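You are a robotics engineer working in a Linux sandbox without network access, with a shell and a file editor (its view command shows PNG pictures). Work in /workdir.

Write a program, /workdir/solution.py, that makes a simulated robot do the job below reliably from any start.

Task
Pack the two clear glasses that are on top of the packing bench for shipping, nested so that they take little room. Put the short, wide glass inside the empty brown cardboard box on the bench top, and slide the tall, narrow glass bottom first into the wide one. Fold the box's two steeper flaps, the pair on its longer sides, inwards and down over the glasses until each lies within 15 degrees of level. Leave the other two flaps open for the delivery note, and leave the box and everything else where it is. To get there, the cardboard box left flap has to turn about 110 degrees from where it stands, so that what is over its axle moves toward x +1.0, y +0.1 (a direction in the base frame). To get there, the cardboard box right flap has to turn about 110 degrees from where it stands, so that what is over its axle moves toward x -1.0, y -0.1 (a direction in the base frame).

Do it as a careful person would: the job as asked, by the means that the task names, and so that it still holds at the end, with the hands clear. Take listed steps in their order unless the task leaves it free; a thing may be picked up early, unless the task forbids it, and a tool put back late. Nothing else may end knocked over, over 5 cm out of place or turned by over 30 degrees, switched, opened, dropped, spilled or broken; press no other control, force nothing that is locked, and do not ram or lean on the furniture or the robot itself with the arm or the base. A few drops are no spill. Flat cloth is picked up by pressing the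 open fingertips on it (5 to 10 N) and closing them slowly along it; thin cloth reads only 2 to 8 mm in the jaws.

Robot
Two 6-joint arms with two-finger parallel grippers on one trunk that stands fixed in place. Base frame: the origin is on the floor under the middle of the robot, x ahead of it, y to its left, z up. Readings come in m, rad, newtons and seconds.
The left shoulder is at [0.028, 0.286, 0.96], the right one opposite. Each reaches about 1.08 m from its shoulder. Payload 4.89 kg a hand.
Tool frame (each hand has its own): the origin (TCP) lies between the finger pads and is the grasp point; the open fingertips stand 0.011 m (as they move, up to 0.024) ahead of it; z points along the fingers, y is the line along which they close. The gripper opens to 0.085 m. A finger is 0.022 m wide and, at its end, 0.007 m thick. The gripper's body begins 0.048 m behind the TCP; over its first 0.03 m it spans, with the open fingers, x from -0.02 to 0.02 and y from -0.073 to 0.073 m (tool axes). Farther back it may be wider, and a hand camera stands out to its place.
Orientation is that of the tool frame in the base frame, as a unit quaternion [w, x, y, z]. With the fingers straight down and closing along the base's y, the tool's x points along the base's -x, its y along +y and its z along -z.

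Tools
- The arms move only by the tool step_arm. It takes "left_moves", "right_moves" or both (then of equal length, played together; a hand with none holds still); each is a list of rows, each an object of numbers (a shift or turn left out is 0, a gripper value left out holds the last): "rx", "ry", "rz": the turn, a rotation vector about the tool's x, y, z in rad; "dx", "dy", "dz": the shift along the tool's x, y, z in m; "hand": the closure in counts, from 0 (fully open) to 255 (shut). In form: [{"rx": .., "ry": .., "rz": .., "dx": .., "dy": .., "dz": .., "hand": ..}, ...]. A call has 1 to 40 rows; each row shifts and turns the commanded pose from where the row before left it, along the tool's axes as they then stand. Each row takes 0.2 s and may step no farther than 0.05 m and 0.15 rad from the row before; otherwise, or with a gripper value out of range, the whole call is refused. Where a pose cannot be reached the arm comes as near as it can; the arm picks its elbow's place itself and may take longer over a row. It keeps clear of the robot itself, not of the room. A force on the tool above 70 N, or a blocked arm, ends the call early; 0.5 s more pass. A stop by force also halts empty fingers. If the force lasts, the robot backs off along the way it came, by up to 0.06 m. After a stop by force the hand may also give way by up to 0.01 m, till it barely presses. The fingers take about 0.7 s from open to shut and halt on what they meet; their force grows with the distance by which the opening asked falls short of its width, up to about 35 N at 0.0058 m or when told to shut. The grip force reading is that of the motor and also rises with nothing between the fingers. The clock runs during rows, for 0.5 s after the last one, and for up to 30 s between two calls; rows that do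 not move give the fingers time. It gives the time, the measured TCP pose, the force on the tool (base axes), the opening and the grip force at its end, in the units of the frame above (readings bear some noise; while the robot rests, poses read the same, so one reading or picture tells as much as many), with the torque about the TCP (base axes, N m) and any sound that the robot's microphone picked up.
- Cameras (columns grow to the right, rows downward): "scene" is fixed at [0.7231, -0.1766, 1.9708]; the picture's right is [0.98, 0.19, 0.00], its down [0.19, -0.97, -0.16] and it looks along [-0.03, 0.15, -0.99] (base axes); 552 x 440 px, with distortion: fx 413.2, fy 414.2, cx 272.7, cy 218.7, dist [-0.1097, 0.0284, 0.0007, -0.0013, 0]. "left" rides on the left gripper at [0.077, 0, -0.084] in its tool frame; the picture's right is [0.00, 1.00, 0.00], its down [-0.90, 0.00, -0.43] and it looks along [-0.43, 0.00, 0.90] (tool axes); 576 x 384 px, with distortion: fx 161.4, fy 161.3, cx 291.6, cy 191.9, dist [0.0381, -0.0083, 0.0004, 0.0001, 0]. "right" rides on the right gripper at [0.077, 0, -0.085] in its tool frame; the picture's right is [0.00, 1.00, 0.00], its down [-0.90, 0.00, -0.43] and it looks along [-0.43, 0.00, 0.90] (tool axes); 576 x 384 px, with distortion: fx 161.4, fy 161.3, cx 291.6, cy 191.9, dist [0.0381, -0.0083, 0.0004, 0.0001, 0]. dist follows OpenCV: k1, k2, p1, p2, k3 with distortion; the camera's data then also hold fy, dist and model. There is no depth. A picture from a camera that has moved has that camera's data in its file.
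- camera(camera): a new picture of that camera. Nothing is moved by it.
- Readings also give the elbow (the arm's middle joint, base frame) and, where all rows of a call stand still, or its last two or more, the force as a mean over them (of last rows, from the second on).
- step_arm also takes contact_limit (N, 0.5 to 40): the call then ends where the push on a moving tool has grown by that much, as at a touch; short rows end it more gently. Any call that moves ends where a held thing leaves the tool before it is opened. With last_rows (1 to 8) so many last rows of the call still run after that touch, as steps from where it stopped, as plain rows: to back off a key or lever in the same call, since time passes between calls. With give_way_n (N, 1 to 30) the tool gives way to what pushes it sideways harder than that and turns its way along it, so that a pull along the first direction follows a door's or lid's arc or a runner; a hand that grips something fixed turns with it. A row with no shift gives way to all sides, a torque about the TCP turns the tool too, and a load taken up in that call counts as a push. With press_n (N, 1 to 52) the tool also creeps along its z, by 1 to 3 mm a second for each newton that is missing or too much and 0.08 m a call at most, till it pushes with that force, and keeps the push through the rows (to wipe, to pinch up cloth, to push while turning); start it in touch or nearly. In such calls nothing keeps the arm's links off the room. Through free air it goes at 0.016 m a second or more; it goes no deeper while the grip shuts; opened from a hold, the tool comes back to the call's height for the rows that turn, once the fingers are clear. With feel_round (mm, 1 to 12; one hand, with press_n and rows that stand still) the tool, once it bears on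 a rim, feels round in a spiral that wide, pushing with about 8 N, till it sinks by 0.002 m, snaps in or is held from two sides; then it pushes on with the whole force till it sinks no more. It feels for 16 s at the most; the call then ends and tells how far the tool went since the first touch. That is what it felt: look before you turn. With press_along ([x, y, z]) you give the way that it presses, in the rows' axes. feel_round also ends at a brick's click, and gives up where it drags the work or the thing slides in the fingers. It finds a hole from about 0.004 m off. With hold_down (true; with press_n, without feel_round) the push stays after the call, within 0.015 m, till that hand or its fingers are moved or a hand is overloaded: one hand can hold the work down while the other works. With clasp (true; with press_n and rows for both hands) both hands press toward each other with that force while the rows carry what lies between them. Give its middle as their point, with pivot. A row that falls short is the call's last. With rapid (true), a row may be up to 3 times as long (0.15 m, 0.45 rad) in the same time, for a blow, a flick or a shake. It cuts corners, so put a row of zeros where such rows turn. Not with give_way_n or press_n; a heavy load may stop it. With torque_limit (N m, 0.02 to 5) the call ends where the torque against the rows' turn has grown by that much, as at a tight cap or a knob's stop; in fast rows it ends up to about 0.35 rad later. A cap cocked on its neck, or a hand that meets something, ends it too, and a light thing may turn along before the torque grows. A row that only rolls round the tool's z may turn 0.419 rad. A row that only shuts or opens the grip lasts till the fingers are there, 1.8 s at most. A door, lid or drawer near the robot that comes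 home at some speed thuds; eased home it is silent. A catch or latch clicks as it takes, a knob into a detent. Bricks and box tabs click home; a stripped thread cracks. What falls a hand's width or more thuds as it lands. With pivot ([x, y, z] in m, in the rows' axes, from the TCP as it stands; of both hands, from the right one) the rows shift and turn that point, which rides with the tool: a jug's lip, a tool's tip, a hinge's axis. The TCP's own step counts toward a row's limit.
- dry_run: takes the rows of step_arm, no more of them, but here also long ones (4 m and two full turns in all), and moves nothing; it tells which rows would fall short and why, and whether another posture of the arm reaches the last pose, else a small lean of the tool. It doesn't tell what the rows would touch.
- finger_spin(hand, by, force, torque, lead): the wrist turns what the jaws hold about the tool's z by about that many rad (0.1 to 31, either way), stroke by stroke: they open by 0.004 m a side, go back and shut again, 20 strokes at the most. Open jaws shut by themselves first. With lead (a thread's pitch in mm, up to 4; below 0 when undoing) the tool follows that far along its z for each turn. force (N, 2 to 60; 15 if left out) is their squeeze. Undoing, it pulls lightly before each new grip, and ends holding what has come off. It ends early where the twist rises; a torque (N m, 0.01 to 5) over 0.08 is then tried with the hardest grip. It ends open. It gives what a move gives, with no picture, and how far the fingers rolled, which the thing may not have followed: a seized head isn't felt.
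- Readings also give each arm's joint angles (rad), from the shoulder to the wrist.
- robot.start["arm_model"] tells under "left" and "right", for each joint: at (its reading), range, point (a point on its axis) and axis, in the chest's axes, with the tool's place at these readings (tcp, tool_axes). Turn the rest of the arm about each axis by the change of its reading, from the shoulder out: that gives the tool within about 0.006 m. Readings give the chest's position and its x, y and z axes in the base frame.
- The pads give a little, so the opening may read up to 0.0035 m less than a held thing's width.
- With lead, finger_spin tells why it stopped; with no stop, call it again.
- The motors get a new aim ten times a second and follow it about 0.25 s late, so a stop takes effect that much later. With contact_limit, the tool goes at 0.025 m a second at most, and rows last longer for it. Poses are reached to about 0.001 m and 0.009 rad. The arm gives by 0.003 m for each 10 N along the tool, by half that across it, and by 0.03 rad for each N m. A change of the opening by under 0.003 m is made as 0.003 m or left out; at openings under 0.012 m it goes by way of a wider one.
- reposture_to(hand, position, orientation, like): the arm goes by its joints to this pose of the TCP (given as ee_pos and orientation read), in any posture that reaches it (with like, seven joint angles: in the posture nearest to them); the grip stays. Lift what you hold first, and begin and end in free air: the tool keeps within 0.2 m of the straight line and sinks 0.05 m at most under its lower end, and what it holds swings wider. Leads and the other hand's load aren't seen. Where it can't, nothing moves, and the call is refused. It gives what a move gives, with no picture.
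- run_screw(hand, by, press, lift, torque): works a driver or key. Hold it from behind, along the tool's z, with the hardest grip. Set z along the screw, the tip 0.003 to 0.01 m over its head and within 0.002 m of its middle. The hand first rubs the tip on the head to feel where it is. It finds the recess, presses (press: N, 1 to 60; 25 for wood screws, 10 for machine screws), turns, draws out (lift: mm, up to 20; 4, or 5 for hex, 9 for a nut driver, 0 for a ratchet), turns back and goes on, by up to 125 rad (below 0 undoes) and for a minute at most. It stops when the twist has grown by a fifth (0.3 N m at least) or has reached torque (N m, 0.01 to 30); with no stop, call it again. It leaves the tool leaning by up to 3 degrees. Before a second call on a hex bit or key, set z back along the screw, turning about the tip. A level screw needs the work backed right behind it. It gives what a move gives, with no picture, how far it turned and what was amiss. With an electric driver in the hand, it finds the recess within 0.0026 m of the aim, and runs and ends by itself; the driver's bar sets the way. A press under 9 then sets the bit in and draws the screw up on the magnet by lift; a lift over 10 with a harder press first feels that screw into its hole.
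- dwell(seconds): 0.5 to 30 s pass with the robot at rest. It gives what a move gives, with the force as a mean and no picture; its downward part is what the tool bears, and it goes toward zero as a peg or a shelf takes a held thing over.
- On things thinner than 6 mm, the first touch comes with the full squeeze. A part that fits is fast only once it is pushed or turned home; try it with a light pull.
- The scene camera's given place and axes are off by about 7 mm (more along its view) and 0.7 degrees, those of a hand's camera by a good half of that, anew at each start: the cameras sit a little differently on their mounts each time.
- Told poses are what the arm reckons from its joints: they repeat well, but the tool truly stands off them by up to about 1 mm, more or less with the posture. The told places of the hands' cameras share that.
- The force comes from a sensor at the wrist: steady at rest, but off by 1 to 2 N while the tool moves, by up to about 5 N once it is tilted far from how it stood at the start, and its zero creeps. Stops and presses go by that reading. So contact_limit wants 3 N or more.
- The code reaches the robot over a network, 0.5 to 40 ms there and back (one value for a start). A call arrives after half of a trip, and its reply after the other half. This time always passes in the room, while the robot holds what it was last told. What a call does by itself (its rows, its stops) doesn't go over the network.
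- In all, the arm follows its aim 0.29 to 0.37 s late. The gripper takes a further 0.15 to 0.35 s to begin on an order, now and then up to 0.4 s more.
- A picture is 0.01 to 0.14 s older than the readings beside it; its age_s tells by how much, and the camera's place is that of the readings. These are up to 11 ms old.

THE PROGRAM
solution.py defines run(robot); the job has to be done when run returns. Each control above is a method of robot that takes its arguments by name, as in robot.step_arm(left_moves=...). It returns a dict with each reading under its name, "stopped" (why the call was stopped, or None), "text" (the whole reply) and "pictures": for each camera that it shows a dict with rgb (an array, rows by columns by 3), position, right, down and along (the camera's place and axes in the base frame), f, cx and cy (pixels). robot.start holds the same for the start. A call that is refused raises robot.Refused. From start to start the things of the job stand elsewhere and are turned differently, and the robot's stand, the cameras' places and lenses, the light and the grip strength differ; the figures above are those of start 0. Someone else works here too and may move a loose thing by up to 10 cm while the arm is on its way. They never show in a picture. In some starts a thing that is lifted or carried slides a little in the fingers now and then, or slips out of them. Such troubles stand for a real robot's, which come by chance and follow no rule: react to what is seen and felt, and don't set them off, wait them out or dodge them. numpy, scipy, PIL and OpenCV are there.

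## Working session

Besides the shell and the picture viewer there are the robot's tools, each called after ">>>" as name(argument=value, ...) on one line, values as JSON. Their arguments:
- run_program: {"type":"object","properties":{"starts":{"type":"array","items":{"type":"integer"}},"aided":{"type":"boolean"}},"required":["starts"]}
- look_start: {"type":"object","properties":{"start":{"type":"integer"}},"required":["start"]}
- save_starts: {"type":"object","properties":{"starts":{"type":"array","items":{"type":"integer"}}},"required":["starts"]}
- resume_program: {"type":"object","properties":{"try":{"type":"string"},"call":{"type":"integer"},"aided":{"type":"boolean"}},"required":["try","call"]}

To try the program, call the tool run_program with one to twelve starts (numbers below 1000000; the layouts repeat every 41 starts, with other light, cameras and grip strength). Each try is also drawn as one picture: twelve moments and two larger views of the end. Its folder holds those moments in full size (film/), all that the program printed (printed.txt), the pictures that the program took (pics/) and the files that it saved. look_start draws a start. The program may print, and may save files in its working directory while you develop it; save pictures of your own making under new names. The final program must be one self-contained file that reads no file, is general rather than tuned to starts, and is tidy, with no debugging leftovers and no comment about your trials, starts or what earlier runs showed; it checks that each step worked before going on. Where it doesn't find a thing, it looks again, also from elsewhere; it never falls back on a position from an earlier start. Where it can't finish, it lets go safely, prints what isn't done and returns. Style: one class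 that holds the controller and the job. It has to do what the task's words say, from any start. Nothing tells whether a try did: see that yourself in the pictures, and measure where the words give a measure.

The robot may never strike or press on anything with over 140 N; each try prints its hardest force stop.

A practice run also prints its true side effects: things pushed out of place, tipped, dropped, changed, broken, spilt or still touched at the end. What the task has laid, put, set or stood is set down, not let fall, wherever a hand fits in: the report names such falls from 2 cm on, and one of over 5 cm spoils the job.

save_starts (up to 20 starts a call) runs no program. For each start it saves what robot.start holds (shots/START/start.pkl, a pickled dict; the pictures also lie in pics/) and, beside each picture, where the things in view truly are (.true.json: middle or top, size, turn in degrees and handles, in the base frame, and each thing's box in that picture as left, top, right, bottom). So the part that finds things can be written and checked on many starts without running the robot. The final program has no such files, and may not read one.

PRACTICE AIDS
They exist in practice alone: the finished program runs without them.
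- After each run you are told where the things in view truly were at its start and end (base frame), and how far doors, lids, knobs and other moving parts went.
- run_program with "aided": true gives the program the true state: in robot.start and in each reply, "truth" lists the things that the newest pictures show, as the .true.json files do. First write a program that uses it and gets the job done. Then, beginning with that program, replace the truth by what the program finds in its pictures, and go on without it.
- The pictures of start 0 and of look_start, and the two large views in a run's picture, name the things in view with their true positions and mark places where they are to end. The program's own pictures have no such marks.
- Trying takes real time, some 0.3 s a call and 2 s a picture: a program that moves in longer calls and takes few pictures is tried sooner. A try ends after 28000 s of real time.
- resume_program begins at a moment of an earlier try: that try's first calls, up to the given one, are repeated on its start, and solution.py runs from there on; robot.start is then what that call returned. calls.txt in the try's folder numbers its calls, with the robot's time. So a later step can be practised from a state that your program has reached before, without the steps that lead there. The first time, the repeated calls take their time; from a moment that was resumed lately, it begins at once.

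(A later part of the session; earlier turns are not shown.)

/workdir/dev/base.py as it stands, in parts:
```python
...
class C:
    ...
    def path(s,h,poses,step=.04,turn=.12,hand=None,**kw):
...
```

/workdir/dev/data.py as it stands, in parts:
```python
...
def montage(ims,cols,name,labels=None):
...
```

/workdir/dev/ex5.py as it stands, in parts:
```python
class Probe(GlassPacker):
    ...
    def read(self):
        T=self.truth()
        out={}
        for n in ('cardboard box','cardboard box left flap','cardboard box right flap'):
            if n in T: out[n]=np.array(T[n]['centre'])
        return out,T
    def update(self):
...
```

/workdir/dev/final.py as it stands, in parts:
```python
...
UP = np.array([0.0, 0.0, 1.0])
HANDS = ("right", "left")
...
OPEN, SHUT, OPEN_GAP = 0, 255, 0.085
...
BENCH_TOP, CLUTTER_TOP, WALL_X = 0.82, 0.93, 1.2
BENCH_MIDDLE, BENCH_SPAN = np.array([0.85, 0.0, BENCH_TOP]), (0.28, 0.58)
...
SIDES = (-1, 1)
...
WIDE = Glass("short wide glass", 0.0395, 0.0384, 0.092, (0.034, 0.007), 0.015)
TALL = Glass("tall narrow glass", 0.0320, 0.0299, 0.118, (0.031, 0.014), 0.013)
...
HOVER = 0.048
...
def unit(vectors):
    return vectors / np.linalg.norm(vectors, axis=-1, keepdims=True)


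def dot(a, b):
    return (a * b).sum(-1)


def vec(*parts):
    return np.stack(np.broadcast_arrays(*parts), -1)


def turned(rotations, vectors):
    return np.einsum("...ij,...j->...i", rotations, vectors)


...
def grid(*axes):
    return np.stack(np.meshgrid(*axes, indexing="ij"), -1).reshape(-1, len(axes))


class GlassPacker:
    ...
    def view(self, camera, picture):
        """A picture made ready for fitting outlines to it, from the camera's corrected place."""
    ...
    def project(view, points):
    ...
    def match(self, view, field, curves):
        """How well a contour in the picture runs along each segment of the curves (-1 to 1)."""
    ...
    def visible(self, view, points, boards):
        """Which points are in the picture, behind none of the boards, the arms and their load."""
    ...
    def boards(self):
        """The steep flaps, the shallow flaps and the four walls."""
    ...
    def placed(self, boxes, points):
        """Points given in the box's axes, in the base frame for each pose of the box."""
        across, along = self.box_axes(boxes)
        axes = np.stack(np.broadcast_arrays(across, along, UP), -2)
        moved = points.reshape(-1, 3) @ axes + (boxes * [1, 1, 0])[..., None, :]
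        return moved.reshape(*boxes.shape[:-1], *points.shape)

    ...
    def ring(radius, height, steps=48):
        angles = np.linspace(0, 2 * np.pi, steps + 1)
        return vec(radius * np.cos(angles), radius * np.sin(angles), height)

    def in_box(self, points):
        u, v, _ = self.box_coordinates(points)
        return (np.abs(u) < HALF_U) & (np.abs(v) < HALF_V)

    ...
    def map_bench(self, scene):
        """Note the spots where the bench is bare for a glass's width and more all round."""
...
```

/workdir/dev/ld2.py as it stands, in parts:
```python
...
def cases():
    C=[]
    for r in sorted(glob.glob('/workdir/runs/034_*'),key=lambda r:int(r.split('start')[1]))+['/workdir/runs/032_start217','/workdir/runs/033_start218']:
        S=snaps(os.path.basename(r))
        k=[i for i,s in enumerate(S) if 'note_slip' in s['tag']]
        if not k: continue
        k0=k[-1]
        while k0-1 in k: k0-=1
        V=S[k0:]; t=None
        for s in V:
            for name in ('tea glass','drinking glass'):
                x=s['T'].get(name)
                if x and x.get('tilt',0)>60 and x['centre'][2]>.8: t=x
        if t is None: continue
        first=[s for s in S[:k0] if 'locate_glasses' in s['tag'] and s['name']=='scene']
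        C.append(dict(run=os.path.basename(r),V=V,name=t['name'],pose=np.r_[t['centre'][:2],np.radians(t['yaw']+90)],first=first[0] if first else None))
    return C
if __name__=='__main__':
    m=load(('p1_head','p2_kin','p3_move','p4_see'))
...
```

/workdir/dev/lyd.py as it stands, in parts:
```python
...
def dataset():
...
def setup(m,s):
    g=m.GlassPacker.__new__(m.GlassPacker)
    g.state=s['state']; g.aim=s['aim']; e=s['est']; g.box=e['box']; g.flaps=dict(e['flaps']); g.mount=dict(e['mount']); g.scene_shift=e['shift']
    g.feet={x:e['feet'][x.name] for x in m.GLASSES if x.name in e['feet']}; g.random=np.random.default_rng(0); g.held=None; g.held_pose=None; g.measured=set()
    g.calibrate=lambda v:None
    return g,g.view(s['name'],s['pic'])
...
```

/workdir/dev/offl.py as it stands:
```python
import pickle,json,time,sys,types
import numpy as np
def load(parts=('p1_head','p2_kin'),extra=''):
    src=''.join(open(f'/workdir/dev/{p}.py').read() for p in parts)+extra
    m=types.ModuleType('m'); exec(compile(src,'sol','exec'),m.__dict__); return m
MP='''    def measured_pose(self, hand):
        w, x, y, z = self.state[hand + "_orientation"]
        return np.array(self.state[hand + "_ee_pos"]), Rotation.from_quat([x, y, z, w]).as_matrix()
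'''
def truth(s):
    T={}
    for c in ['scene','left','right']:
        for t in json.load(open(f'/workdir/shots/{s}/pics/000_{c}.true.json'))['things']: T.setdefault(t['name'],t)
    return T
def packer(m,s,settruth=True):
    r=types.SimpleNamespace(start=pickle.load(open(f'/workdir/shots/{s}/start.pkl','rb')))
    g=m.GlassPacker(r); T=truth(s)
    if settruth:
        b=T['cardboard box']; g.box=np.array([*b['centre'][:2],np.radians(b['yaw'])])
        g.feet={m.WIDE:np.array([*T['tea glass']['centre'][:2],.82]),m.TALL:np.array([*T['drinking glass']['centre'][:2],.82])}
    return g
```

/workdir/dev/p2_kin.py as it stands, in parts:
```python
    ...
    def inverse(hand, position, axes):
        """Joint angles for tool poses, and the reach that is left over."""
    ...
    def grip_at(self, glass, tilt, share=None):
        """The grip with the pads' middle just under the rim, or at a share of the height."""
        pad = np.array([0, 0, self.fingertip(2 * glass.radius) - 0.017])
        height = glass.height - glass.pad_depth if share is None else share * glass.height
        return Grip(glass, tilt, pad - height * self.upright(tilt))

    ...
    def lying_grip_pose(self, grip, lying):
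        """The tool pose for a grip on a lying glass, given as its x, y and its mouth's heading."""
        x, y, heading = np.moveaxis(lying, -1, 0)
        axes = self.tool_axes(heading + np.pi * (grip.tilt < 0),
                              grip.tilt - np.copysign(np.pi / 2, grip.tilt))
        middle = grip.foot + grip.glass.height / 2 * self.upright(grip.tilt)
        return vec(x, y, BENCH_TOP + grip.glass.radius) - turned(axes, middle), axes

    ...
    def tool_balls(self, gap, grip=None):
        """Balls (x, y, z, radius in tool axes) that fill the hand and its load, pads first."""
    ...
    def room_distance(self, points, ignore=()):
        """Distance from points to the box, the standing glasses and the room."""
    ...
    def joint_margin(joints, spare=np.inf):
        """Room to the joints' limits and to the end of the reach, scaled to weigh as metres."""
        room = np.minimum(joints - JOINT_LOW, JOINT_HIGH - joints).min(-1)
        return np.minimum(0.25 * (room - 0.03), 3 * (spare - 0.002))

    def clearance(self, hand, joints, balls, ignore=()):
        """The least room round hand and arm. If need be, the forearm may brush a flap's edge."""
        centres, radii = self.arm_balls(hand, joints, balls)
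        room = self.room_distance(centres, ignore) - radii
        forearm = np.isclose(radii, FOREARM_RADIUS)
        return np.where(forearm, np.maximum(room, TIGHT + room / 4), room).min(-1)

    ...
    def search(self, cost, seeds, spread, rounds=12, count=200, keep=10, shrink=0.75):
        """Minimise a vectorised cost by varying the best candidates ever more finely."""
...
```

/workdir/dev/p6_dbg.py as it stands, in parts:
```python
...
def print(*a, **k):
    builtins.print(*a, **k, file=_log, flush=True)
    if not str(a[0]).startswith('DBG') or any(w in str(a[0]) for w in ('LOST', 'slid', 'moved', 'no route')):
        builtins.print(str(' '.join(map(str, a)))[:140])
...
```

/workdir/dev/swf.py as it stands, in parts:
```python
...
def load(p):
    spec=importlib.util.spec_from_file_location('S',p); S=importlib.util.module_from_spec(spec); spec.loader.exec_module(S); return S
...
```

View /workdir/view/m.png

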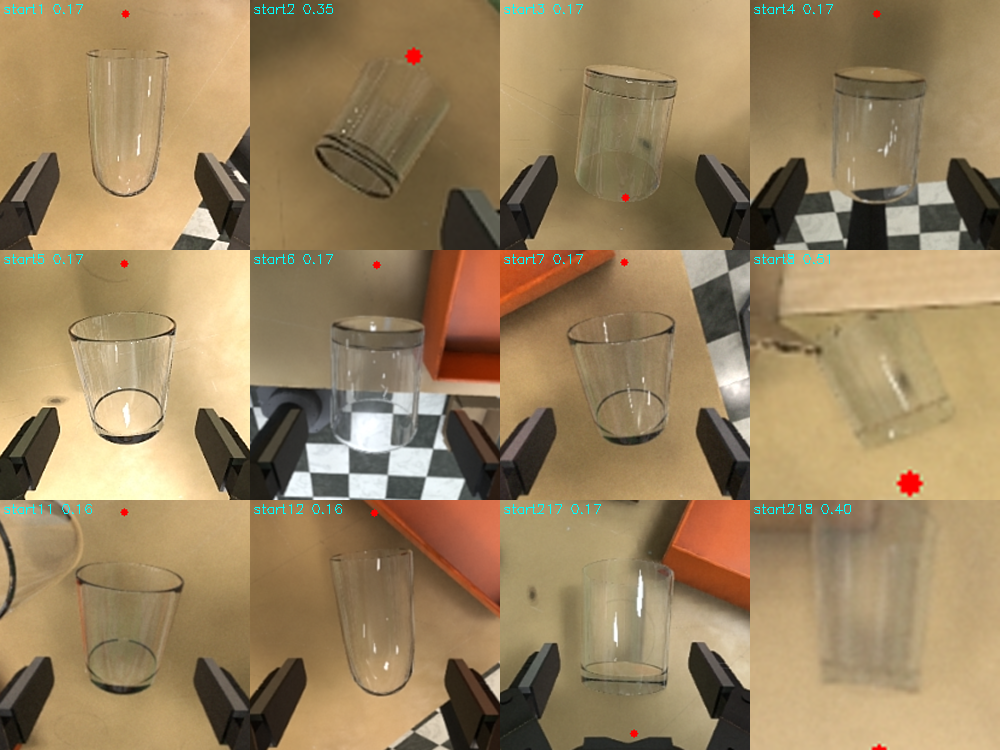

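```bash
cd /workdir/dev; python3 - <<'E'
import re
s=open('ld2.py').read()
s=s.replace("    return C\n","    for c in C:\n        if c['run'].split('start')[1] in ('4','6','8','217','218'): c['pose'][2]+=np.pi\n    return C\n")
open('ld2.py','w').write(s)
E
cat > r2.py <<'E'
from ld2 import *
m=load(('p1_head','p2_kin','p3_move','p4_see'))
ims=[];labs=[]
for c in cases():
    P=np.r_[c['pose'][:2],.856]; n=0
    for s in c['V']:
        if 'tour' not in s['tag'] or n>=3: continue
        g,v=setup(m,s)
        if not g.visible(v,P[None],g.placed(g.box,g.boards()))[0]: continue
        n+=1
        d=np.linalg.norm(P-v.position); x,y=g.project(v,P); x,y=int(x),int(y); R=int(v.lens[0]*.12/d)
        sh=cv2.GaussianBlur(v.shade,(0,0),1.); t=sh[...,2]-sh[...,0]; b=sh.mean(-1)
        out=[]
        for f,k in ((b,500),(t,1000)):
            f=cv2.copyMakeBorder(f,R,R,R,R,cv2.BORDER_REPLICATE)[y:y+2*R,x:x+2*R]
            out.append(cv2.resize(np.clip(128+k*(f-np.median(f)),0,255),(100,100),interpolation=cv2.INTER_AREA if R>50 else cv2.INTER_LINEAR))
        ims.append(np.hstack(out)); labs.append(c['run'][9:]+s['name'][0]+f' {d:.2f}')
    while n<3: ims.append(np.zeros((100,200))); labs.append(''); n+=1
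montage(ims,6,'m',labs)
E
python3 r2.py
```

```text
(no output)
```

View /workdir/view/m.png

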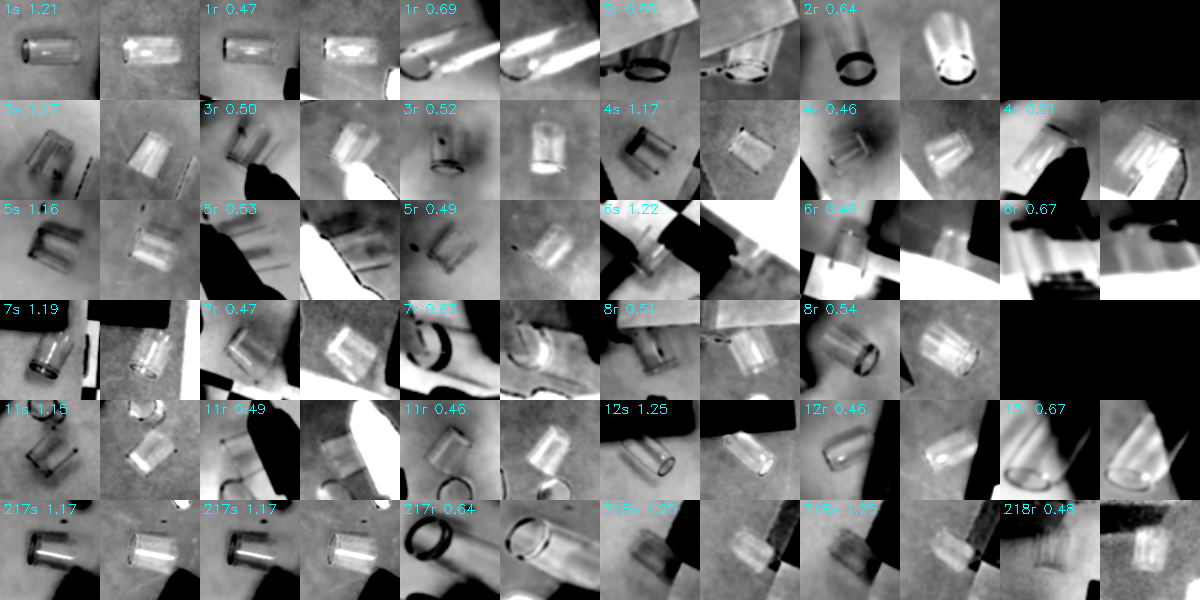

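```bash
cd /workdir/dev; cat > r3.py <<'E'
from ld2 import *
import sys,time
m=load(('p1_head','p2_kin','p3_move','p4_see')); globals().update({k:v for k,v in m.__dict__.items() if not k.startswith('__')})
import builtins
def outline(glass):
    half=glass.height/2; a=np.linspace(0,np.pi,7)
    mouth=vec(glass.rim*np.cos(a),glass.rim*np.sin(a),half); r=glass.heel[0]
    base=vec(-r*np.cos(a),-r*np.sin(a),-half)
    return np.concatenate([mouth,np.linspace(mouth[-1],base[0],7)[1:-1],base,np.linspace(base[-1],mouth[0],7)[1:-1]])
def region(g,view,glass,pale,poses,lo=.04,hi=.3,tol=.15):
    centres=vec(poses[:,0],poses[:,1],BENCH_TOP+glass.radius-.001)
    along=vec(np.cos(poses[:,2]),np.sin(poses[:,2]),0); ray=centres-view.position
    across=unit(np.cross(along,ray)); up=np.cross(along,across)*np.sign(dot(along,ray))[:,None]
    axes=np.stack([across,up,along],1); O=outline(glass)@axes
    i,o=(cv2.remap(pale,*g.project(view,centres[:,None]+k*O),cv2.INTER_LINEAR,borderValue=9) for k in (.78,1.22))
    d=i-o
    return (np.clip(np.minimum(d/lo,(hi-d)/.1),-1*(np.abs(d)<hi),1)*(np.abs(o)<tol)).mean(-1)
def paleness(g,v,spots):
    t=cv2.GaussianBlur(v.shade[...,2]-v.shade[...,0],(0,0),1.)
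    x,y=g.project(v,spots); ok=(x>0)&(x<t.shape[1]-1)&(y>0)&(y<t.shape[0]-1)
    return t-np.median(t[y[ok].astype(int),x[ok].astype(int)]) if ok.any() else t*0+9
if __name__=='__main__':
  for c in cases():
    glass=WIDE if c['name'][0]=='t' else TALL; P=np.r_[c['pose'][:2],.856]; out=[]
    f=c['first'] or [s for s in c['V'] if s['name']=='scene'][1]
    g,v=setup(m,f); g.feet={WIDE:np.r_[f['T']['tea glass']['centre'][:2],.82],TALL:np.r_[f['T']['drinking glass']['centre'][:2],.82]}; g.map_bench(v); spots=g.spots
    for s in c['V'][2:]:
        g,v=setup(m,s); pale=paleness(g,v,spots)
        cells=BENCH_MIDDLE+grid(np.arange(-.28,.28,.008),np.arange(-.58,.58,.008),[0])
        ok=g.visible(v,cells+.04*UP,g.placed(g.box,g.boards()))&~g.in_box(cells)
        for o,ft in g.feet.items():
            if o is not glass: ok&=np.linalg.norm(cells-ft,axis=1)>.06
        cells=cells[ok]; H=np.radians(np.arange(0,180,15)); poses=vec(cells[:,:1],cells[:,1:2],H).reshape(-1,3)
        sc=np.concatenate([region(g,v,glass,pale,poses[k:k+8000]) for k in range(0,len(poses),8000)])
        d=np.linalg.norm(poses[:,:2]-c['pose'][:2],axis=1); near=d<.015
        tr=sc[near].max() if near.any() else -1; k=np.where(d>.05,sc,-1).argmax()
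        out.append(f"{s['name'][0]}{s['tag'][0]} {tr*100:3.0f}/{sc[k]*100:2.0f}")
    print(c['run'][9:].rjust(3),' | '.join(out),flush=True)
E
time python3 r3.py
```

```text
  1 lm  96/46 | sm -100/54 | st 100/63 | rt -100/56 | rt  97/61 | rt  68/54 | lt  68/58 | lt -100/57 | lt -100/67 | rf 100/66 | rf  96/65 | rf  99/55 | rf  82/52
  2 rm 100/61 | sm  81/61 | st  68/51 | rt  61/56 | rt  95/57 | rt -100/55 | lt -100/52 | lt -100/53 | lt -100/67
  3 rm  97/53 | sm 100/50 | st 100/56 | rt  78/61 | rt  94/54 | rt -100/55 | lt -100/54 | lt -100/66 | lt -100/59 | rf  98/68 | rf 100/47 | rf  91/52 | rf 100/46
  4 rm  91/58 | sm  79/56 | st  76/58 | rt  99/55 | rt  81/50 | rt -100/57 | lt -100/53 | lt -100/59 | lt -100/69 | rf  96/56 | rf  69/64 | lf  95/61 | rf  94/51
  5 rm  96/66 | sm  55/63 | st  84/63 | rt  27/67 | rt  91/60 | lt -100/58 | lt -100/59 | lt -100/56 | rf  59/94 | rf  93/64 | rf  93/85 | rf  94/65
  6 rm  47/44 | sm  38/71 | st  43/54 | rt -100/57 | rt  56/56 | rt  39/56 | lt  32/52 | lt  46/50 | lt -100/61 | rf  49/38 | rf  43/41 | rf  45/45 | rf  56/57
  7 rm  72/62 | sm -100/50 | st  82/56 | rt  53/57 | rt  95/73 | rt  45/63 | lt -100/61 | lt  56/56 | lt -100/60 | rf  88/63 | rf  92/62 | rf  82/45 | rf  71/42
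  8 rm -100/74 | sm -100/54 | st -100/54 | rt  75/54 | rt  99/56 | rt -100/63 | lt -100/60 | lt -100/64 | lt -100/64
 11 rm  92/63 | sm  99/59 | st  96/62 | rt  53/63 | rt  98/66 | rt -100/61 | lt  39/56 | lt  60/68 | lt -100/53 | rf  87/58 | rf  82/79 | rf  78/83 | rf  89/58
 12 lm  74/51 | sm  72/56 | st  79/52 | rt -100/57 | rt  80/52 | rt  56/59 | lt  55/59 | lt  34/50 | lt  26/54 | rf  75/51 | rf  87/66 | rf  76/49 | rf  75/45
217 rm  75/55 | sm -100/51 | st  93/53 | rr  64/61 | rr  68/60 | st  92/52 | rt  87/58 | rt  90/56 | rt  72/56 | lt  60/56 | lt -100/50 | lt -100/55
218 lm  86/44 | sm  86/59 | st  85/56 | lr -100/43 | st  83/55 | rt  98/52 | rt 100/51 | lt -100/62 | lt -19/56 | lt -37/58
real	0m19.217s
user	0m33.691s
sys	0m0.116s
```

```bash
cd /workdir/dev; cat > r4.py <<'E'
from r3 import *
W=dict(reg=.4,fmin=.2,fmean=.2,base=.2,heel=.2,rim=.2)
def feats(g,view,glass,pale,field,poses):
    heel_radius,heel_height=glass.heel; half=glass.height/2
    centres=vec(poses[:,0],poses[:,1],BENCH_TOP+(glass.rim+heel_radius)/2+.0012)
    along=unit(vec(np.cos(poses[:,2]),np.sin(poses[:,2]),(glass.rim-heel_radius)/glass.height)); ray=centres-view.position
    across=unit(np.cross(along,ray)); up=np.cross(along,across)*np.sign(dot(along,ray))[:,None]
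    axes=np.stack([across,up,along],1); O=outline(glass)@axes
    i,o=(cv2.remap(pale,*g.project(view,centres[:,None]+k*O),cv2.INTER_LINEAR,borderValue=9) for k in (.78,1.22))
    d=i-o; lo,hi,tol=.04,.3,.15
    reg=(np.clip(np.minimum(d/lo,(hi-d)/.1),-1*(np.abs(d)<hi),1)*(np.abs(o)<tol)).mean(-1)
    ends=np.array([g.ring(.83*glass.radius,-half,16),g.ring(heel_radius,heel_height-half,16),g.ring(glass.rim,half,16)])
    sides=vec(np.outer(SIDES,np.linspace(heel_radius,glass.rim,7)),0,np.linspace(heel_height-half,half,7))
    fl=g.match(view,field,centres[:,None,None]+sides@axes[:,None]).mean(-1)
    ri=g.match(view,field,centres[:,None,None]+ends@axes[:,None]).mean(-1)
    return np.c_[reg,fl.min(-1),fl.mean(-1),ri]
def closeviews():
    out=[]
    for c in cases():
        f=c['first'] or [s for s in c['V'] if s['name']=='scene'][1]
        for s in c['V']:
            if s['tag'].startswith(('fallen','rescue')) and not (c['run'].endswith('218')): out.append((c['run'][9:],s,c['name'],c['pose']))
    for d in dataset():
        if d['kind']=='hover' and d['s']['name']!='scene': out.append((d['run'][2]+d['run'][9:],d['s'],d['name'],d['pose']))
    return out
def localpale(g,v,P):
    a=np.linspace(0,6.28,40); return paleness(g,v,np.concatenate([P+vec(r*np.cos(a),r*np.sin(a),0) for r in (.07,.09,.11)]))
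if __name__=='__main__':
    D=[]
    for name,s,gn,pose in closeviews():
        glass=WIDE if gn[0]=='t' else TALL; g,v=setup(m,s); P=np.r_[pose[:2],.82]
        if np.linalg.norm(P-v.position)>.3: continue
        D.append((name,g,v,glass,localpale(g,v,P),pose))
    print(len(D))
    for w,e in (([0,.3,.2,.25,0,.25],.4),([.4,.3,.2,.25,0,.25],.4),([.4,.2,.2,.2,.2,.2],.4),([.4,.1,.3,.2,.3,.2],.4),([.4,.1,.3,.2,.3,.2],.7),([.4,.1,.3,.2,.3,.2],.1),([.2,.1,.3,.2,.3,.2],.4)):
        R=[]
        for name,g,v,glass,pale,pose in D:
            field=e*v.edges+(1-e)*v.lines; soft=cv2.GaussianBlur(field,(0,0),1.5)
            c=pose+[.004,-.003,.07]+grid(*[np.arange(-.03,.031,.005)]*2,np.r_[-.3:.31:.15,np.pi+np.r_[-.3:.31:.15]])
            sc=feats(g,v,glass,pale,soft,c)@w; res=[]
            for flip in (0,1):
                k=(np.cos(c[:,2]-pose[2])<0)==flip
                res.append(g.search(lambda p:-feats(g,v,glass,pale,field,p)@w,c[k][np.argsort(-sc[k])[:30]],np.array([.003,.003,.06]),count=120))
            p,val=min(res,key=lambda r:r[1]); d=p-pose; h=pose[2]
            R.append((1e3*(d[0]*np.cos(h)+d[1]*np.sin(h)),1e3*(-d[0]*np.sin(h)+d[1]*np.cos(h)),np.degrees((d[2]+np.pi/2)%np.pi-np.pi/2),res[1][1]-res[0][1],-val))
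        R=np.array(R); bad=(np.abs(R[:,0])>8)|(np.abs(R[:,1])>2.5)|(np.abs(R[:,2])>6)|(R[:,3]<0)
        print(w,e,'rms',np.sqrt((R[~bad,:3]**2).mean(0)).round(1),'flipgap',np.percentile(R[:,3],[5,25,50]).round(3),'score',np.percentile(R[:,4],[0,10,50]).round(2),'bad',[(D[k][0],*R[k].round(2).tolist()[:4]) for k in np.flatnonzero(bad)])
E
time python3 r4.py
```

```text
60
[0, 0.3, 0.2, 0.25, 0, 0.25] 0.4 rms [1.3 1.  2.8] flipgap [0.    0.033 0.059] score [0.12 0.23 0.31] bad [('1', 0.85, 1.76, -0.75, -0.01), ('3', -1.44, -0.44, -10.34, 0.04), ('3', -0.33, 1.3, -6.22, 0.02), ('3', -1.83, -0.42, -8.88, 0.06), ('4', 12.29, -0.68, -2.82, 0.09), ('5', -0.09, 2.57, 1.6, 0.06), ('6', 0.63, 3.64, -2.63, 0.0), ('6', -0.54, -3.52, 1.61, 0.03), ('7', 11.41, -2.94, 1.06, 0.03), ('7', 0.31, -0.53, 7.42, 0.05), ('11', 1.72, -1.43, -7.25, 0.12), ('11', 11.22, 0.3, -4.89, 0.06), ('11', 11.0, -0.05, -4.87, 0.06), ('11', 0.61, -1.19, -7.0, 0.12), ('12', 1.56, -3.77, 3.25, 0.02), ('217', -4.79, 22.15, -5.77, 0.04), ('217', -0.7, 1.31, -7.23, 0.09), ('448', -25.38, -13.45, 12.57, -0.0), ('448', 24.17, 8.36, 1.68, -0.02), ('450', 10.91, 1.71, 14.06, 0.08), ('453', 10.38, 2.96, 8.04, 0.1), ('453', 1.55, 1.34, 27.17, 0.04), ('453', 10.62, -2.55, 0.99, 0.06), ('459', -1.98, -3.1, 2.66, 0.03), ('459', -1.11, 2.86, -2.83, 0.03)]
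[0.4, 0.3, 0.2, 0.25, 0, 0.25] 0.4 rms [1.7 1.2 3.2] flipgap [0.012 0.035 0.066] score [0.17 0.48 0.64] bad [('1', 0.88, 1.76, -0.81, -0.0), ('3', 0.65, 0.64, -9.75, 0.06), ('3', 0.62, -1.09, -11.64, 0.07), ('3', 9.09, 1.31, -11.25, 0.07), ('3', -1.82, -0.42, -8.9, 0.08), ('4', 12.3, -0.64, -2.85, 0.14), ('4', 9.86, -0.33, -3.73, 0.05), ('5', -0.25, 2.58, 1.47, 0.1), ('6', -0.52, -3.51, 1.69, 0.02), ('11', 0.18, -1.34, -6.92, 0.07), ('11', -0.13, -0.46, -6.22, 0.07), ('217', -4.98, 1.82, -10.23, 0.04), ('217', 10.4, -0.11, -7.45, 0.05), ('448', 2.16, -3.65, -0.55, 0.02), ('448', -29.81, -11.28, -14.05, 0.0), ('448', -19.47, -9.87, -13.75, 0.01), ('450', 10.89, 1.62, 14.2, 0.14), ('453', 9.98, 2.87, 8.23, 0.1), ('453', 1.59, 1.46, 27.38, 0.03), ('453', 10.72, -2.61, 1.12, 0.09), ('459', -2.0, -4.37, 4.19, 0.07), ('459', 1.79, -7.0, 8.81, 0.04), ('459', -3.25, -4.04, 4.49, 0.03)]
[0.4, 0.2, 0.2, 0.2, 0.2, 0.2] 0.4 rms [1.8 1.1 3.4] flipgap [-0.03  0.03  0.07] score [0.18 0.48 0.62] bad [('3', 0.71, 0.5, -9.59, 0.09), ('3', 1.17, -1.36, -11.86, 0.11), ('3', 8.54, 1.38, -11.53, 0.07), ('3', 0.96, -1.42, -11.87, 0.09), ('5', -0.25, 2.61, 1.46, 0.09), ('6', 1.07, -1.76, 6.11, 0.03), ('11', 0.67, -1.73, -6.25, 0.1), ('12', 13.99, 0.14, 4.35, -0.02), ('217', -6.04, 1.82, -10.28, 0.06), ('217', 10.58, -0.2, -7.83, 0.06), ('446', 6.55, 0.49, -0.11, -0.01), ('448', 12.54, -6.55, 2.94, -0.04), ('448', -28.92, -13.71, -11.45, 0.02), ('448', -20.88, -9.09, -11.84, 0.01), ('450', 4.59, -0.16, 15.75, 0.11), ('453', 2.02, 1.89, 7.61, 0.11), ('453', 1.74, 1.5, 27.44, 0.08), ('453', 9.87, -2.76, 2.53, 0.07), ('459', 14.7, -3.58, 4.34, -0.03), ('459', 12.58, -3.18, 6.59, -0.08), ('459', 12.05, 5.55, -6.32, -0.06)]
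[0.4, 0.1, 0.3, 0.2, 0.3, 0.2] 0.4 rms [2.5 1.  3.2] flipgap [-0.085  0.03   0.072] score [0.18 0.5  0.65] bad [('3', 1.42, -0.2, -8.7, 0.12), ('3', 1.18, -1.4, -11.88, 0.12), ('3', 8.59, 1.28, -11.71, 0.07), ('3', 0.95, -1.46, -11.87, 0.1), ('11', -0.52, -2.67, -4.07, 0.13), ('11', 1.84, 0.84, -6.52, 0.1), ('12', 14.16, 0.13, 4.31, -0.03), ('12', -12.95, -5.4, 4.11, 0.01), ('217', -6.05, 1.8, -10.25, 0.07), ('217', -8.59, 1.68, -6.29, 0.08), ('446', 7.04, 0.52, 0.56, -0.02), ('446', 1.54, 0.97, -0.63, -0.01), ('448', 16.93, -6.92, 3.59, -0.09), ('448', -30.15, -10.81, -14.18, 0.02), ('448', -8.59, -31.05, -5.58, 0.01), ('450', 4.54, -0.1, 15.52, 0.15), ('453', 2.28, 1.95, 7.46, 0.15), ('453', 2.68, 2.01, 27.44, 0.12), ('459', 13.37, -0.18, 1.79, -0.04), ('459', 14.6, -3.56, 4.33, -0.08), ('459', 12.86, -3.13, 6.73, -0.13), ('459', 12.03, 5.58, -6.36, -0.12)]
[0.4, 0.1, 0.3, 0.2, 0.3, 0.2] 0.7 rms [2.3 1.1 3. ] flipgap [-0.121  0.019  0.085] score [0.21 0.55 0.68] bad [('1', 13.48, -0.86, -2.61, -0.02), ('3', 0.62, 0.1, -9.97, 0.17), ('3', 0.74, -1.1, -11.66, 0.13), ('3', 8.54, 0.83, -11.35, 0.07), ('3', -0.42, -0.17, -9.8, 0.13), ('4', -0.35, 1.14, -7.7, 0.13), ('6', 1.07, -3.08, -1.17, 0.09), ('6', 0.75, -1.6, -7.62, 0.05), ('7', 2.01, 0.82, 6.5, 0.13), ('11', 0.76, 2.05, -6.85, 0.1), ('11', 1.73, 1.75, -6.34, 0.1), ('12', 14.5, -1.24, 2.75, -0.06), ('12', 4.54, -1.32, 1.96, -0.0), ('217', -6.17, 1.48, -9.91, 0.1), ('217', -8.6, 1.72, -6.35, 0.1), ('446', -4.31, -0.41, -1.11, -0.01), ('446', 6.96, 0.45, 0.71, -0.04), ('448', 16.31, -6.89, 3.45, -0.14), ('448', -30.74, -10.1, -14.15, 0.02), ('448', -3.42, -35.69, 30.74, -0.06), ('450', 1.34, 0.45, 15.1, 0.16), ('453', 2.67, 2.0, 7.21, 0.11), ('453', 1.19, 0.59, 26.13, 0.1), ('453', 0.99, -2.8, 1.71, 0.09), ('459', 13.36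, -0.3, 1.85, -0.0), ('459', 12.79, -3.5, 4.15, -0.12), ('459', 12.76, -3.16, 6.67, -0.14), ('459', 12.01, 5.57, -6.29, -0.12)]
[0.4, 0.1, 0.3, 0.2, 0.3, 0.2] 0.1 rms [2.8 0.9 3.2] flipgap [-0.069  0.026  0.057] score [0.19 0.44 0.61] bad [('1', -1.96, 1.38, -1.7, -0.04), ('1', -2.89, -0.81, 9.7, 0.02), ('3', 2.0, -0.27, -8.13, 0.1), ('3', 2.85, -1.46, -9.86, 0.09), ('3', 8.55, 1.31, -11.74, 0.03), ('3', 4.49, 0.08, -6.61, 0.1), ('6', -0.39, -1.81, 6.24, 0.01), ('6', -10.31, -0.56, -2.54, 0.02), ('12', 14.44, 0.14, 4.33, -0.01), ('12', -13.42, 1.79, 4.96, 0.03), ('217', -5.29, -0.31, -10.28, 0.05), ('217', 10.9, 0.51, -6.19, 0.03), ('448', 17.32, -6.94, 3.72, -0.04), ('448', -28.31, -15.47, -9.87, 0.03), ('448', -18.83, -10.01, -14.33, -0.0), ('450', 4.49, -0.42, 15.11, 0.16), ('453', 2.17, 1.87, 7.9, 0.18), ('453', 2.7, 2.01, 27.43, 0.16), ('459', 13.37, -0.13, 1.83, -0.07), ('459', 12.72, -1.13, 2.93, -0.07), ('459', 15.16, -6.72, 11.12, -0.08), ('459', 14.11, 6.17, -6.94, -0.1)]
[0.2, 0.1, 0.3, 0.2, 0.3, 0.2] 0.4 rms [2.4 1.1 3.2] flipgap [-0.083  0.019  0.067] score [0.16 0.36 0.47] bad [('3', 2.8, -0.28, -7.8, 0.12), ('3', 1.2, -1.38, -11.89, 0.1), ('3', 4.43, -0.49, -7.15, 0.06), ('3', 1.03, -1.44, -11.81, 0.09), ('11', 1.92, 0.84, -6.57, 0.09), ('12', 14.13, 0.12, 4.29, -0.01), ('12', -13.32, -5.75, 3.38, 0.0), ('217', -6.34, 2.18, -9.43, 0.06), ('217', 3.93, 1.01, -6.4, 0.1), ('446', 6.58, 0.51, -0.1, -0.05), ('446', 1.51, 0.86, -0.75, -0.01), ('448', 14.18, -3.18, -0.01, -0.08), ('448', -28.98, -13.64, -11.42, 0.02), ('448', 37.86, 10.64, 6.26, -0.0), ('450', 4.54, -0.15, 15.51, 0.14), ('453', 2.36, 1.99, 7.48, 0.16), ('453', 2.69, 1.98, 27.43, 0.12), ('453', 1.51, -2.99, 1.8, 0.07), ('459', 13.15, -0.16, 1.83, -0.03), ('459', 12.57, 1.32, -1.05, -0.1), ('459',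 12.85, -3.11, 6.69, -0.11), ('459', 12.28, 2.69, -3.28, -0.1)]
real	0m17.953s
user	0m17.134s
sys	0m0.396s
```

```bash
cd /workdir/dev; cat > r5.py <<'E'
from r4 import *
import pickle
D=[]
for name,s,gn,pose in closeviews():
    glass=WIDE if gn[0]=='t' else TALL; g,v=setup(m,s); P=np.r_[pose[:2],.82]
    if np.linalg.norm(P-v.position)>.3: continue
    pale=localpale(g,v,P); field=.4*v.edges+.6*v.lines
    c=pose+grid([-.001,0,.001],[-.001,0,.001],np.radians(np.arange(-30,31,1.)))
    p=c[(feats(g,v,glass,pale,field,c)@[.4,.3,.2,.25,0,.25]).argmax()]
    D.append((name,g,v,glass,p))
ims=[];labs=[]
rs=np.arange(.018,.0441,.0005); hs=np.arange(-.012,.135,.001)
for glass,z,inc in ((WIDE,.8577,.048),(TALL,.852,-.012)):
    A=[];F=[]
    for name,g,v,gl,p in D:
        if gl is not glass: continue
        c=np.r_[p[:2],z]; along=unit(vec(np.cos(p[2]),np.sin(p[2]),inc)); across=unit(np.cross(along,c-v.position)); axes=np.array([across,np.cross(along,across),along])
        R=np.array([g.ring(r,h-glass.height/2,24) for r in rs for h in hs])@axes+c
        A.append([g.match(v,f,R).mean(-1).reshape(len(rs),-1) for f in (v.edges,v.lines)])
        L=np.array([[[s*r,0,h-glass.height/2+e] for e in (-.001,.001)] for s in (-1,1) for r in rs for h in hs])@axes+c
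        F.append([g.match(v,f,L).reshape(2,len(rs),-1).mean(0) for f in (v.edges,v.lines)])
    A=np.mean(A,0);F=np.mean(F,0)
    for X,l in ((A[0],'ring e'),(A[1],'ring l'),(F[0],'flank e'),(F[1],'flank l')):
        ims.append(cv2.resize(np.clip(100+X*450,0,255),None,fx=4,fy=3,interpolation=cv2.INTER_NEAREST)); labs.append(glass.name[:5]+l)
    for X,l in ((A[0],'e'),(A[1],'l')):
        pk=(X==ndimage.maximum_filter(X,(15,7)))&(X>.1)
        print(glass.name,l,[(round(rs[i]*1e3,1),round(hs[j]*1e3),round(X[i,j],2)) for i,j in zip(*np.nonzero(pk))])
    for X,l in ((F[0],'e'),(F[1],'l')): print('  flank',l,[(round(hs[j]*1e3),round(rs[X[:,j].argmax()]*1e3,1),round(X[:,j].max(),2)) for j in range(16,int(glass.height*1e3)+12,12)])
montage(ims,2,'m',labs)
E
python3 r5.py | sed 's/np.float[0-9]*//g; s/[()]//g'
```

```text
short wide glass e [18.0, 4, 0.18, 31.5, 11, 0.47, 36.0, 1, 0.33, 39.0, 92, 0.3]
short wide glass l [31.0, 0, 0.13, 33.5, 10, 0.23, 38.0, 92, 0.15]
  flank e [4, 37.0, 0.29, 16, 37.0, 0.38, 28, 36.5, 0.51, 40, 35.0, 0.51, 52, 35.0, 0.49, 64, 37.0, 0.51, 76, 37.0, 0.4, 88, 37.5, 0.37]
  flank l [4, 33.0, 0.08, 16, 34.5, 0.15, 28, 35.5, 0.23, 40, 36.0, 0.27, 52, 36.5, 0.27, 64, 37.0, 0.29, 76, 37.5, 0.24, 88, 38.5, 0.21]
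tall narrow glass e [27.5, 0, 0.29, 29.0, 118, 0.43]
tall narrow glass l [25.5, 0, 0.2, 30.0, 118, 0.36]
  flank e [4, 30.5, 0.47, 16, 32.5, 0.54, 28, 32.5, 0.53, 40, 33.0, 0.55, 52, 33.0, 0.58, 64, 33.0, 0.58, 76, 32.5, 0.56, 88, 32.5, 0.55, 100, 31.5, 0.57, 112, 31.0, 0.54]
  flank l [4, 29.0, 0.21, 16, 31.0, 0.36, 28, 30.5, 0.39, 40, 31.0, 0.41, 52, 31.0, 0.33, 64, 30.5, 0.3, 76, 30.5, 0.24, 88, 30.5, 0.31, 100, 30.0, 0.21, 112, 31.0, 0.26]
```

View /workdir/view/m.png

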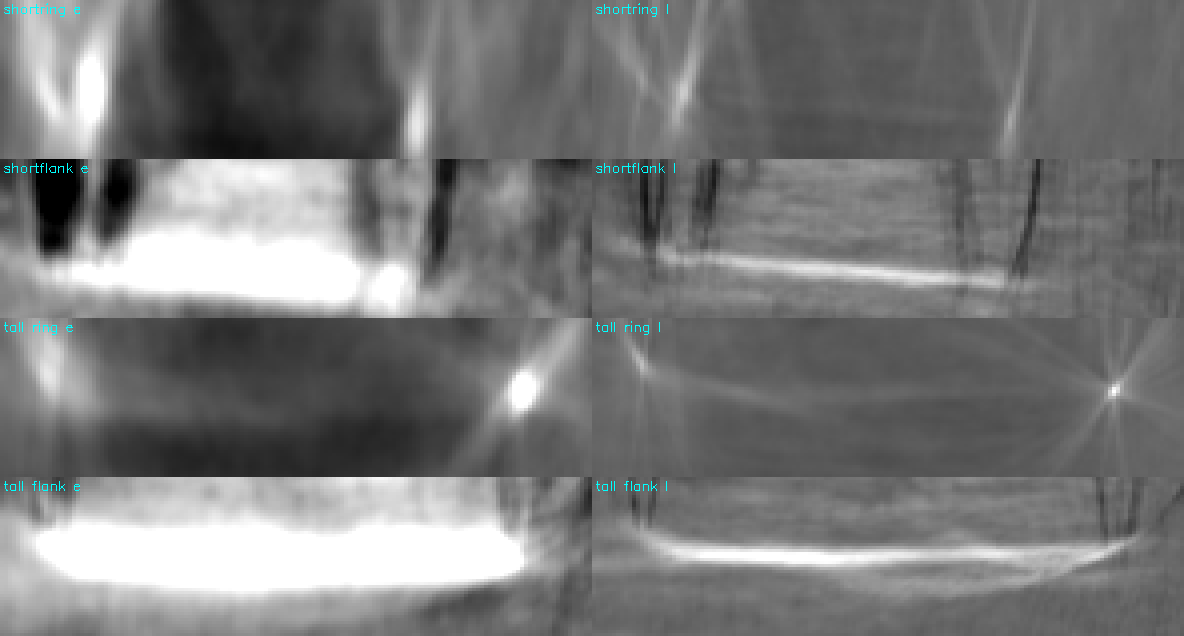

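```bash
cd /workdir/dev; sed -i 's/g.ring(heel_radius,heel_height-half,16)/g.ring(.83*glass.radius,(.0105 if glass is WIDE else 0)-half,16)/; s/ends=np.array(\[g.ring(.83\*glass.radius,-half,16)/ends=np.array([g.ring(.83*glass.radius,-half,16)/' r4.py
cat > r6.py <<'E'
from r4 import *
D=[]
for name,s,gn,pose in closeviews():
    glass=WIDE if gn[0]=='t' else TALL; g,v=setup(m,s); P=np.r_[pose[:2],.82]
    if np.linalg.norm(P-v.position)>.3: continue
    pale=localpale(g,v,P); field=.4*v.edges+.6*v.lines
    c=pose+grid([0],[0],np.radians(np.arange(-30,31,1.)))
    p=c[(feats(g,v,glass,pale,field,c)@[.4,.3,.2,.15,.15,.25]).argmax()]
    D.append((name,g,v,glass,pale,p))
for w,e in (([.4,.3,.2,0,.25,.25],.4),([.4,.2,.2,.1,.2,.3],.4),([.4,.2,.2,.15,.25,.4],.4),([.4,.1,.3,.15,.25,.4],.25),([.25,.2,.2,.15,.25,.4],.25),([.25,0,.4,0,.4,.4],.25),([.25,0,.4,0,.4,.4],.0)):
    R=[]
    for name,g,v,glass,pale,pose in D:
        field=e*v.edges+(1-e)*v.lines; soft=cv2.GaussianBlur(field,(0,0),1.5)
        c=pose+[.004,-.003,.07]+grid(*[np.arange(-.03,.031,.004)]*2,np.r_[-.3:.31:.1,np.pi+np.r_[-.3:.31:.1]])
        sc=feats(g,v,glass,pale,soft,c)@w; res=[]
        for flip in (0,1):
            k=(np.cos(c[:,2]-pose[2])<0)==flip
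            res.append(g.search(lambda p:-feats(g,v,glass,pale,field,p)@w,c[k][np.argsort(-sc[k])[:30]],np.array([.003,.003,.06]),count=120))
        p,val=min(res,key=lambda r:r[1]); d=p-pose; h=pose[2]
        R.append((1e3*(d[0]*np.cos(h)+d[1]*np.sin(h)),1e3*(-d[0]*np.sin(h)+d[1]*np.cos(h)),np.degrees((d[2]+np.pi/2)%np.pi-np.pi/2),res[1][1]-res[0][1],-val))
    R=np.array(R); bad=(np.abs(R[:,0])>7)|(np.abs(R[:,1])>3)|(np.abs(R[:,2])>7)|(R[:,3]<0)
    print(w,e,'rms',np.sqrt((R[~bad,:3]**2).mean(0)).round(1),'gap',np.percentile(R[:,3],[5,25,50]).round(3),'sc',np.percentile(R[:,4],[0,10,50]).round(2),'bad',' '.join(D[k][0]+':%.0f,%.0f,%.0f,%.2f'%tuple(R[k,:4]) for k in np.flatnonzero(bad)))
E
time python3 r6.py
```

```text
[0.4, 0.3, 0.2, 0, 0.25, 0.25] 0.4 rms [1.3 1.2 1.5] gap [0.003 0.039 0.083] sc [0.17 0.52 0.67] bad 1:1,2,3,-0.00 3:-11,2,-3,0.00 6:1,-2,7,0.04 217:-13,-0,4,0.02 448:0,7,-6,0.02 448:-14,-30,-10,0.00 448:-11,-2,-22,-0.02 459:-2,-4,3,0.07 459:-0,-4,5,0.02 459:-2,4,-4,0.05
[0.4, 0.2, 0.2, 0.1, 0.2, 0.3] 0.4 rms [1.2 1.2 1.6] gap [0.015 0.049 0.088] sc [0.16 0.48 0.65] bad 3:14,5,-1,-0.01 6:1,-2,7,0.06 217:-10,-1,4,0.02 448:2,6,-7,0.06 448:-16,-31,-9,0.01 448:-8,-6,-16,-0.02 459:-2,-4,3,0.07 459:-0,-4,5,0.04 459:-2,5,-4,0.08
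[0.4, 0.2, 0.2, 0.15, 0.25, 0.4] 0.4 rms [1.3 1.2 1.6] gap [0.02  0.067 0.108] sc [0.18 0.5  0.7 ] bad 3:14,5,-1,-0.02 6:1,-2,7,0.06 6:-1,-4,-3,0.14 217:-9,1,2,0.02 448:-19,-4,4,-0.02 448:-10,-0,-25,0.05 459:-2,-4,3,0.10 459:-0,-4,5,0.07 459:-2,4,-4,0.08
[0.4, 0.1, 0.3, 0.15, 0.25, 0.4] 0.25 rms [1.2 1.1 1.3] gap [0.022 0.069 0.102] sc [0.18 0.48 0.66] bad 1:1,-3,-1,0.06 3:14,5,-1,-0.03 6:2,-2,7,0.05 6:-1,-4,-4,0.14 12:1,-4,-2,0.05 217:-10,-1,5,0.02 448:-19,-4,4,-0.01 448:-11,-2,-19,0.01 459:-2,-4,3,0.06 459:-0,-4,5,0.06 459:-2,5,-4,0.08
[0.25, 0.2, 0.2, 0.15, 0.25, 0.4] 0.25 rms [1.2 1.2 1.6] gap [0.017 0.07  0.1  ] sc [0.16 0.39 0.53] bad 1:1,-3,-1,0.06 6:1,-2,7,0.03 6:-1,-4,-4,0.13 12:1,-4,-2,0.05 448:-22,-4,3,-0.00 448:-8,-6,-16,-0.03 459:-2,-3,2,0.06 459:-0,-4,5,0.09
[0.25, 0, 0.4, 0, 0.4, 0.4] 0.25 rms [1.1 1.  1.4] gap [0.034 0.069 0.104] sc [0.2  0.45 0.56] bad 1:1,-3,-1,0.07 3:0,-6,3,0.09 6:5,-2,8,0.02 6:-1,-3,-5,0.15 12:1,-5,-1,0.06 448:-26,-4,3,-0.02 448:-6,-22,-0,-0.02 459:-0,-4,5,0.07 459:-1,3,-5,0.05
[0.25, 0, 0.4, 0, 0.4, 0.4] 0.0 rms [1.1 1.  1.7] gap [0.018 0.051 0.102] sc [0.16 0.4  0.53] bad 1:1,-4,-1,0.05 3:0,-6,3,0.08 3:-10,2,-2,0.04 5:-1,4,3,0.05 6:5,-3,7,0.03 6:-1,-3,-6,0.17 12:1,-5,-1,0.05 448:-9,-22,21,-0.00 448:-7,-7,-15,-0.01 459:-0,-4,5,0.03 459:-1,3,-5,0.04
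real	0m20.066s
user	0m20.132s
sys	0m0.348s
```

```bash
cd /workdir/dev; cat > r7.py <<'E'
from offl import *
import os
m=load(('p1_head','p2_kin','p3_move','p4_see')); globals().update({k:v for k,v in m.__dict__.items() if not k.startswith('__')})
rng=np.random.default_rng(1)
T=[(-.96,.8),(1.57,.5),(-1.57,.5),(2.18,.2),(-.7,.85),(2.44,.15),(-1.27,.7),(1.87,.3),(.96,.8),(-2.18,.2),(-1.57,.2),(1.57,.8),(-1.57,.8),(1.57,.2),(-.5,.85),(2.64,.15)]
ROLL=[0,-.2,.2,-.35,.35,-.5,.5]
M=[]
for s in range(41):
    if not os.path.exists(f'/workdir/shots/{s}/start.pkl'): continue
    for glass in (WIDE,WIDE,TALL):
        g=packer(m,s); f=g.feet.pop(glass)
        if glass is TALL: g.feet={}
        P=[]
        while len(P)<12:
            p=f[:2]+rng.uniform(0,.5)*(g.box[:2]-f[:2])+rng.normal(0,.11,2); h=rng.uniform(-np.pi,np.pi)
            pts=np.array([[*(p+k*np.array([np.cos(h),np.sin(h)])),.86] for k in (-.02,.02)])
            if .63<p[0]<1.12 and p[1]>-.45 and g.room_distance(pts).min()>.04 and not g.in_box(pts).any(): P.append([*p,h])
        P=np.array(P); out=np.full((len(P),len(T),len(ROLL)),-1.)
        for i,sh in enumerate(T):
            grip=g.grip_at(glass,*sh); pos,axes=g.lying_grip_pose(grip,P); c=vec(P[:,0],P[:,1],BENCH_TOP+glass.radius)
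            for j,r in enumerate(ROLL):
                R=Rotation.from_rotvec(r*vec(np.cos(P[:,2]),np.sin(P[:,2]),0)).as_matrix()
                p2,a2=c+turned(R,pos-c),R@axes; way=R@UP; b=g.tool_balls(OPEN_GAP)
                low=((p2[:,None]+b[:,:3]@np.swapaxes(a2,1,2))[...,2]-b[:,3]).min(-1)-BENCH_TOP
                for hand in HANDS:
                    mg=np.where(low>.001,1,-1.)
                    for h in (HOVER,HOVER/2,0):
                        J,sp=g.inverse(hand,p2+h*way,a2); mg=np.minimum.reduce([mg,g.joint_margin(J,sp),g.clearance(hand,J,b,(glass,))])
                    out[:,i,j]=np.maximum(out[:,i,j],mg)
        M.append(np.c_[out.reshape(len(P),-1),P,np.full(len(P),glass is WIDE)])
M=np.vstack(M); P=M[:,-4:]; M=M[:,:-4].reshape(len(M),len(T),len(ROLL)); print(M.shape)
for name,ti in (('now',[0,1,2,3]),('+.7',[0,1,2,3,4,5]),('+.5',[0,1,2,3,4,5,14,15]),('+.7+mid',range(8)),('+cam',[0,1,2,3,4,5,8,9]),('all',range(16))):
    print(name,[((M[:,list(ti),:n].max((1,2))>0.0).mean().round(3)) for n in (1,3,5,7)],'stand',[((M[:,[i for i in ti if abs(T[i][0])<1],:n].max((1,2))>0.003).mean().round(2)) for n in (1,3,5,7)])
bad=M.max((1,2))<0; print(np.histogram(P[bad,0],np.arange(.6,1.16,.1))[0],np.histogram(P[:,0],np.arange(.6,1.16,.1))[0])
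E
time python3 r7.py | sed 's/np.float[0-9]*//g; s/[()]//g'
```

```text
720, 16, 7
now [0.706, 0.815, 0.86, 0.885] stand [0.39, 0.47, 0.51, 0.52]
+.7 [0.724, 0.831, 0.872, 0.903] stand [0.41, 0.48, 0.51, 0.54]
+.5 [0.735, 0.833, 0.875, 0.904] stand [0.42, 0.48, 0.52, 0.54]
+.7+mid [0.742, 0.84, 0.885, 0.918] stand [0.41, 0.48, 0.51, 0.54]
+cam [0.746, 0.844, 0.883, 0.912] stand [0.42, 0.49, 0.52, 0.54]
all [0.769, 0.865, 0.903, 0.932] stand [0.43, 0.49, 0.52, 0.54]
[ 0  0  3  9 33] [ 79 140 175 190 126]
real	0m20.281s
user	0m20.409s
sys	0m0.062s
```

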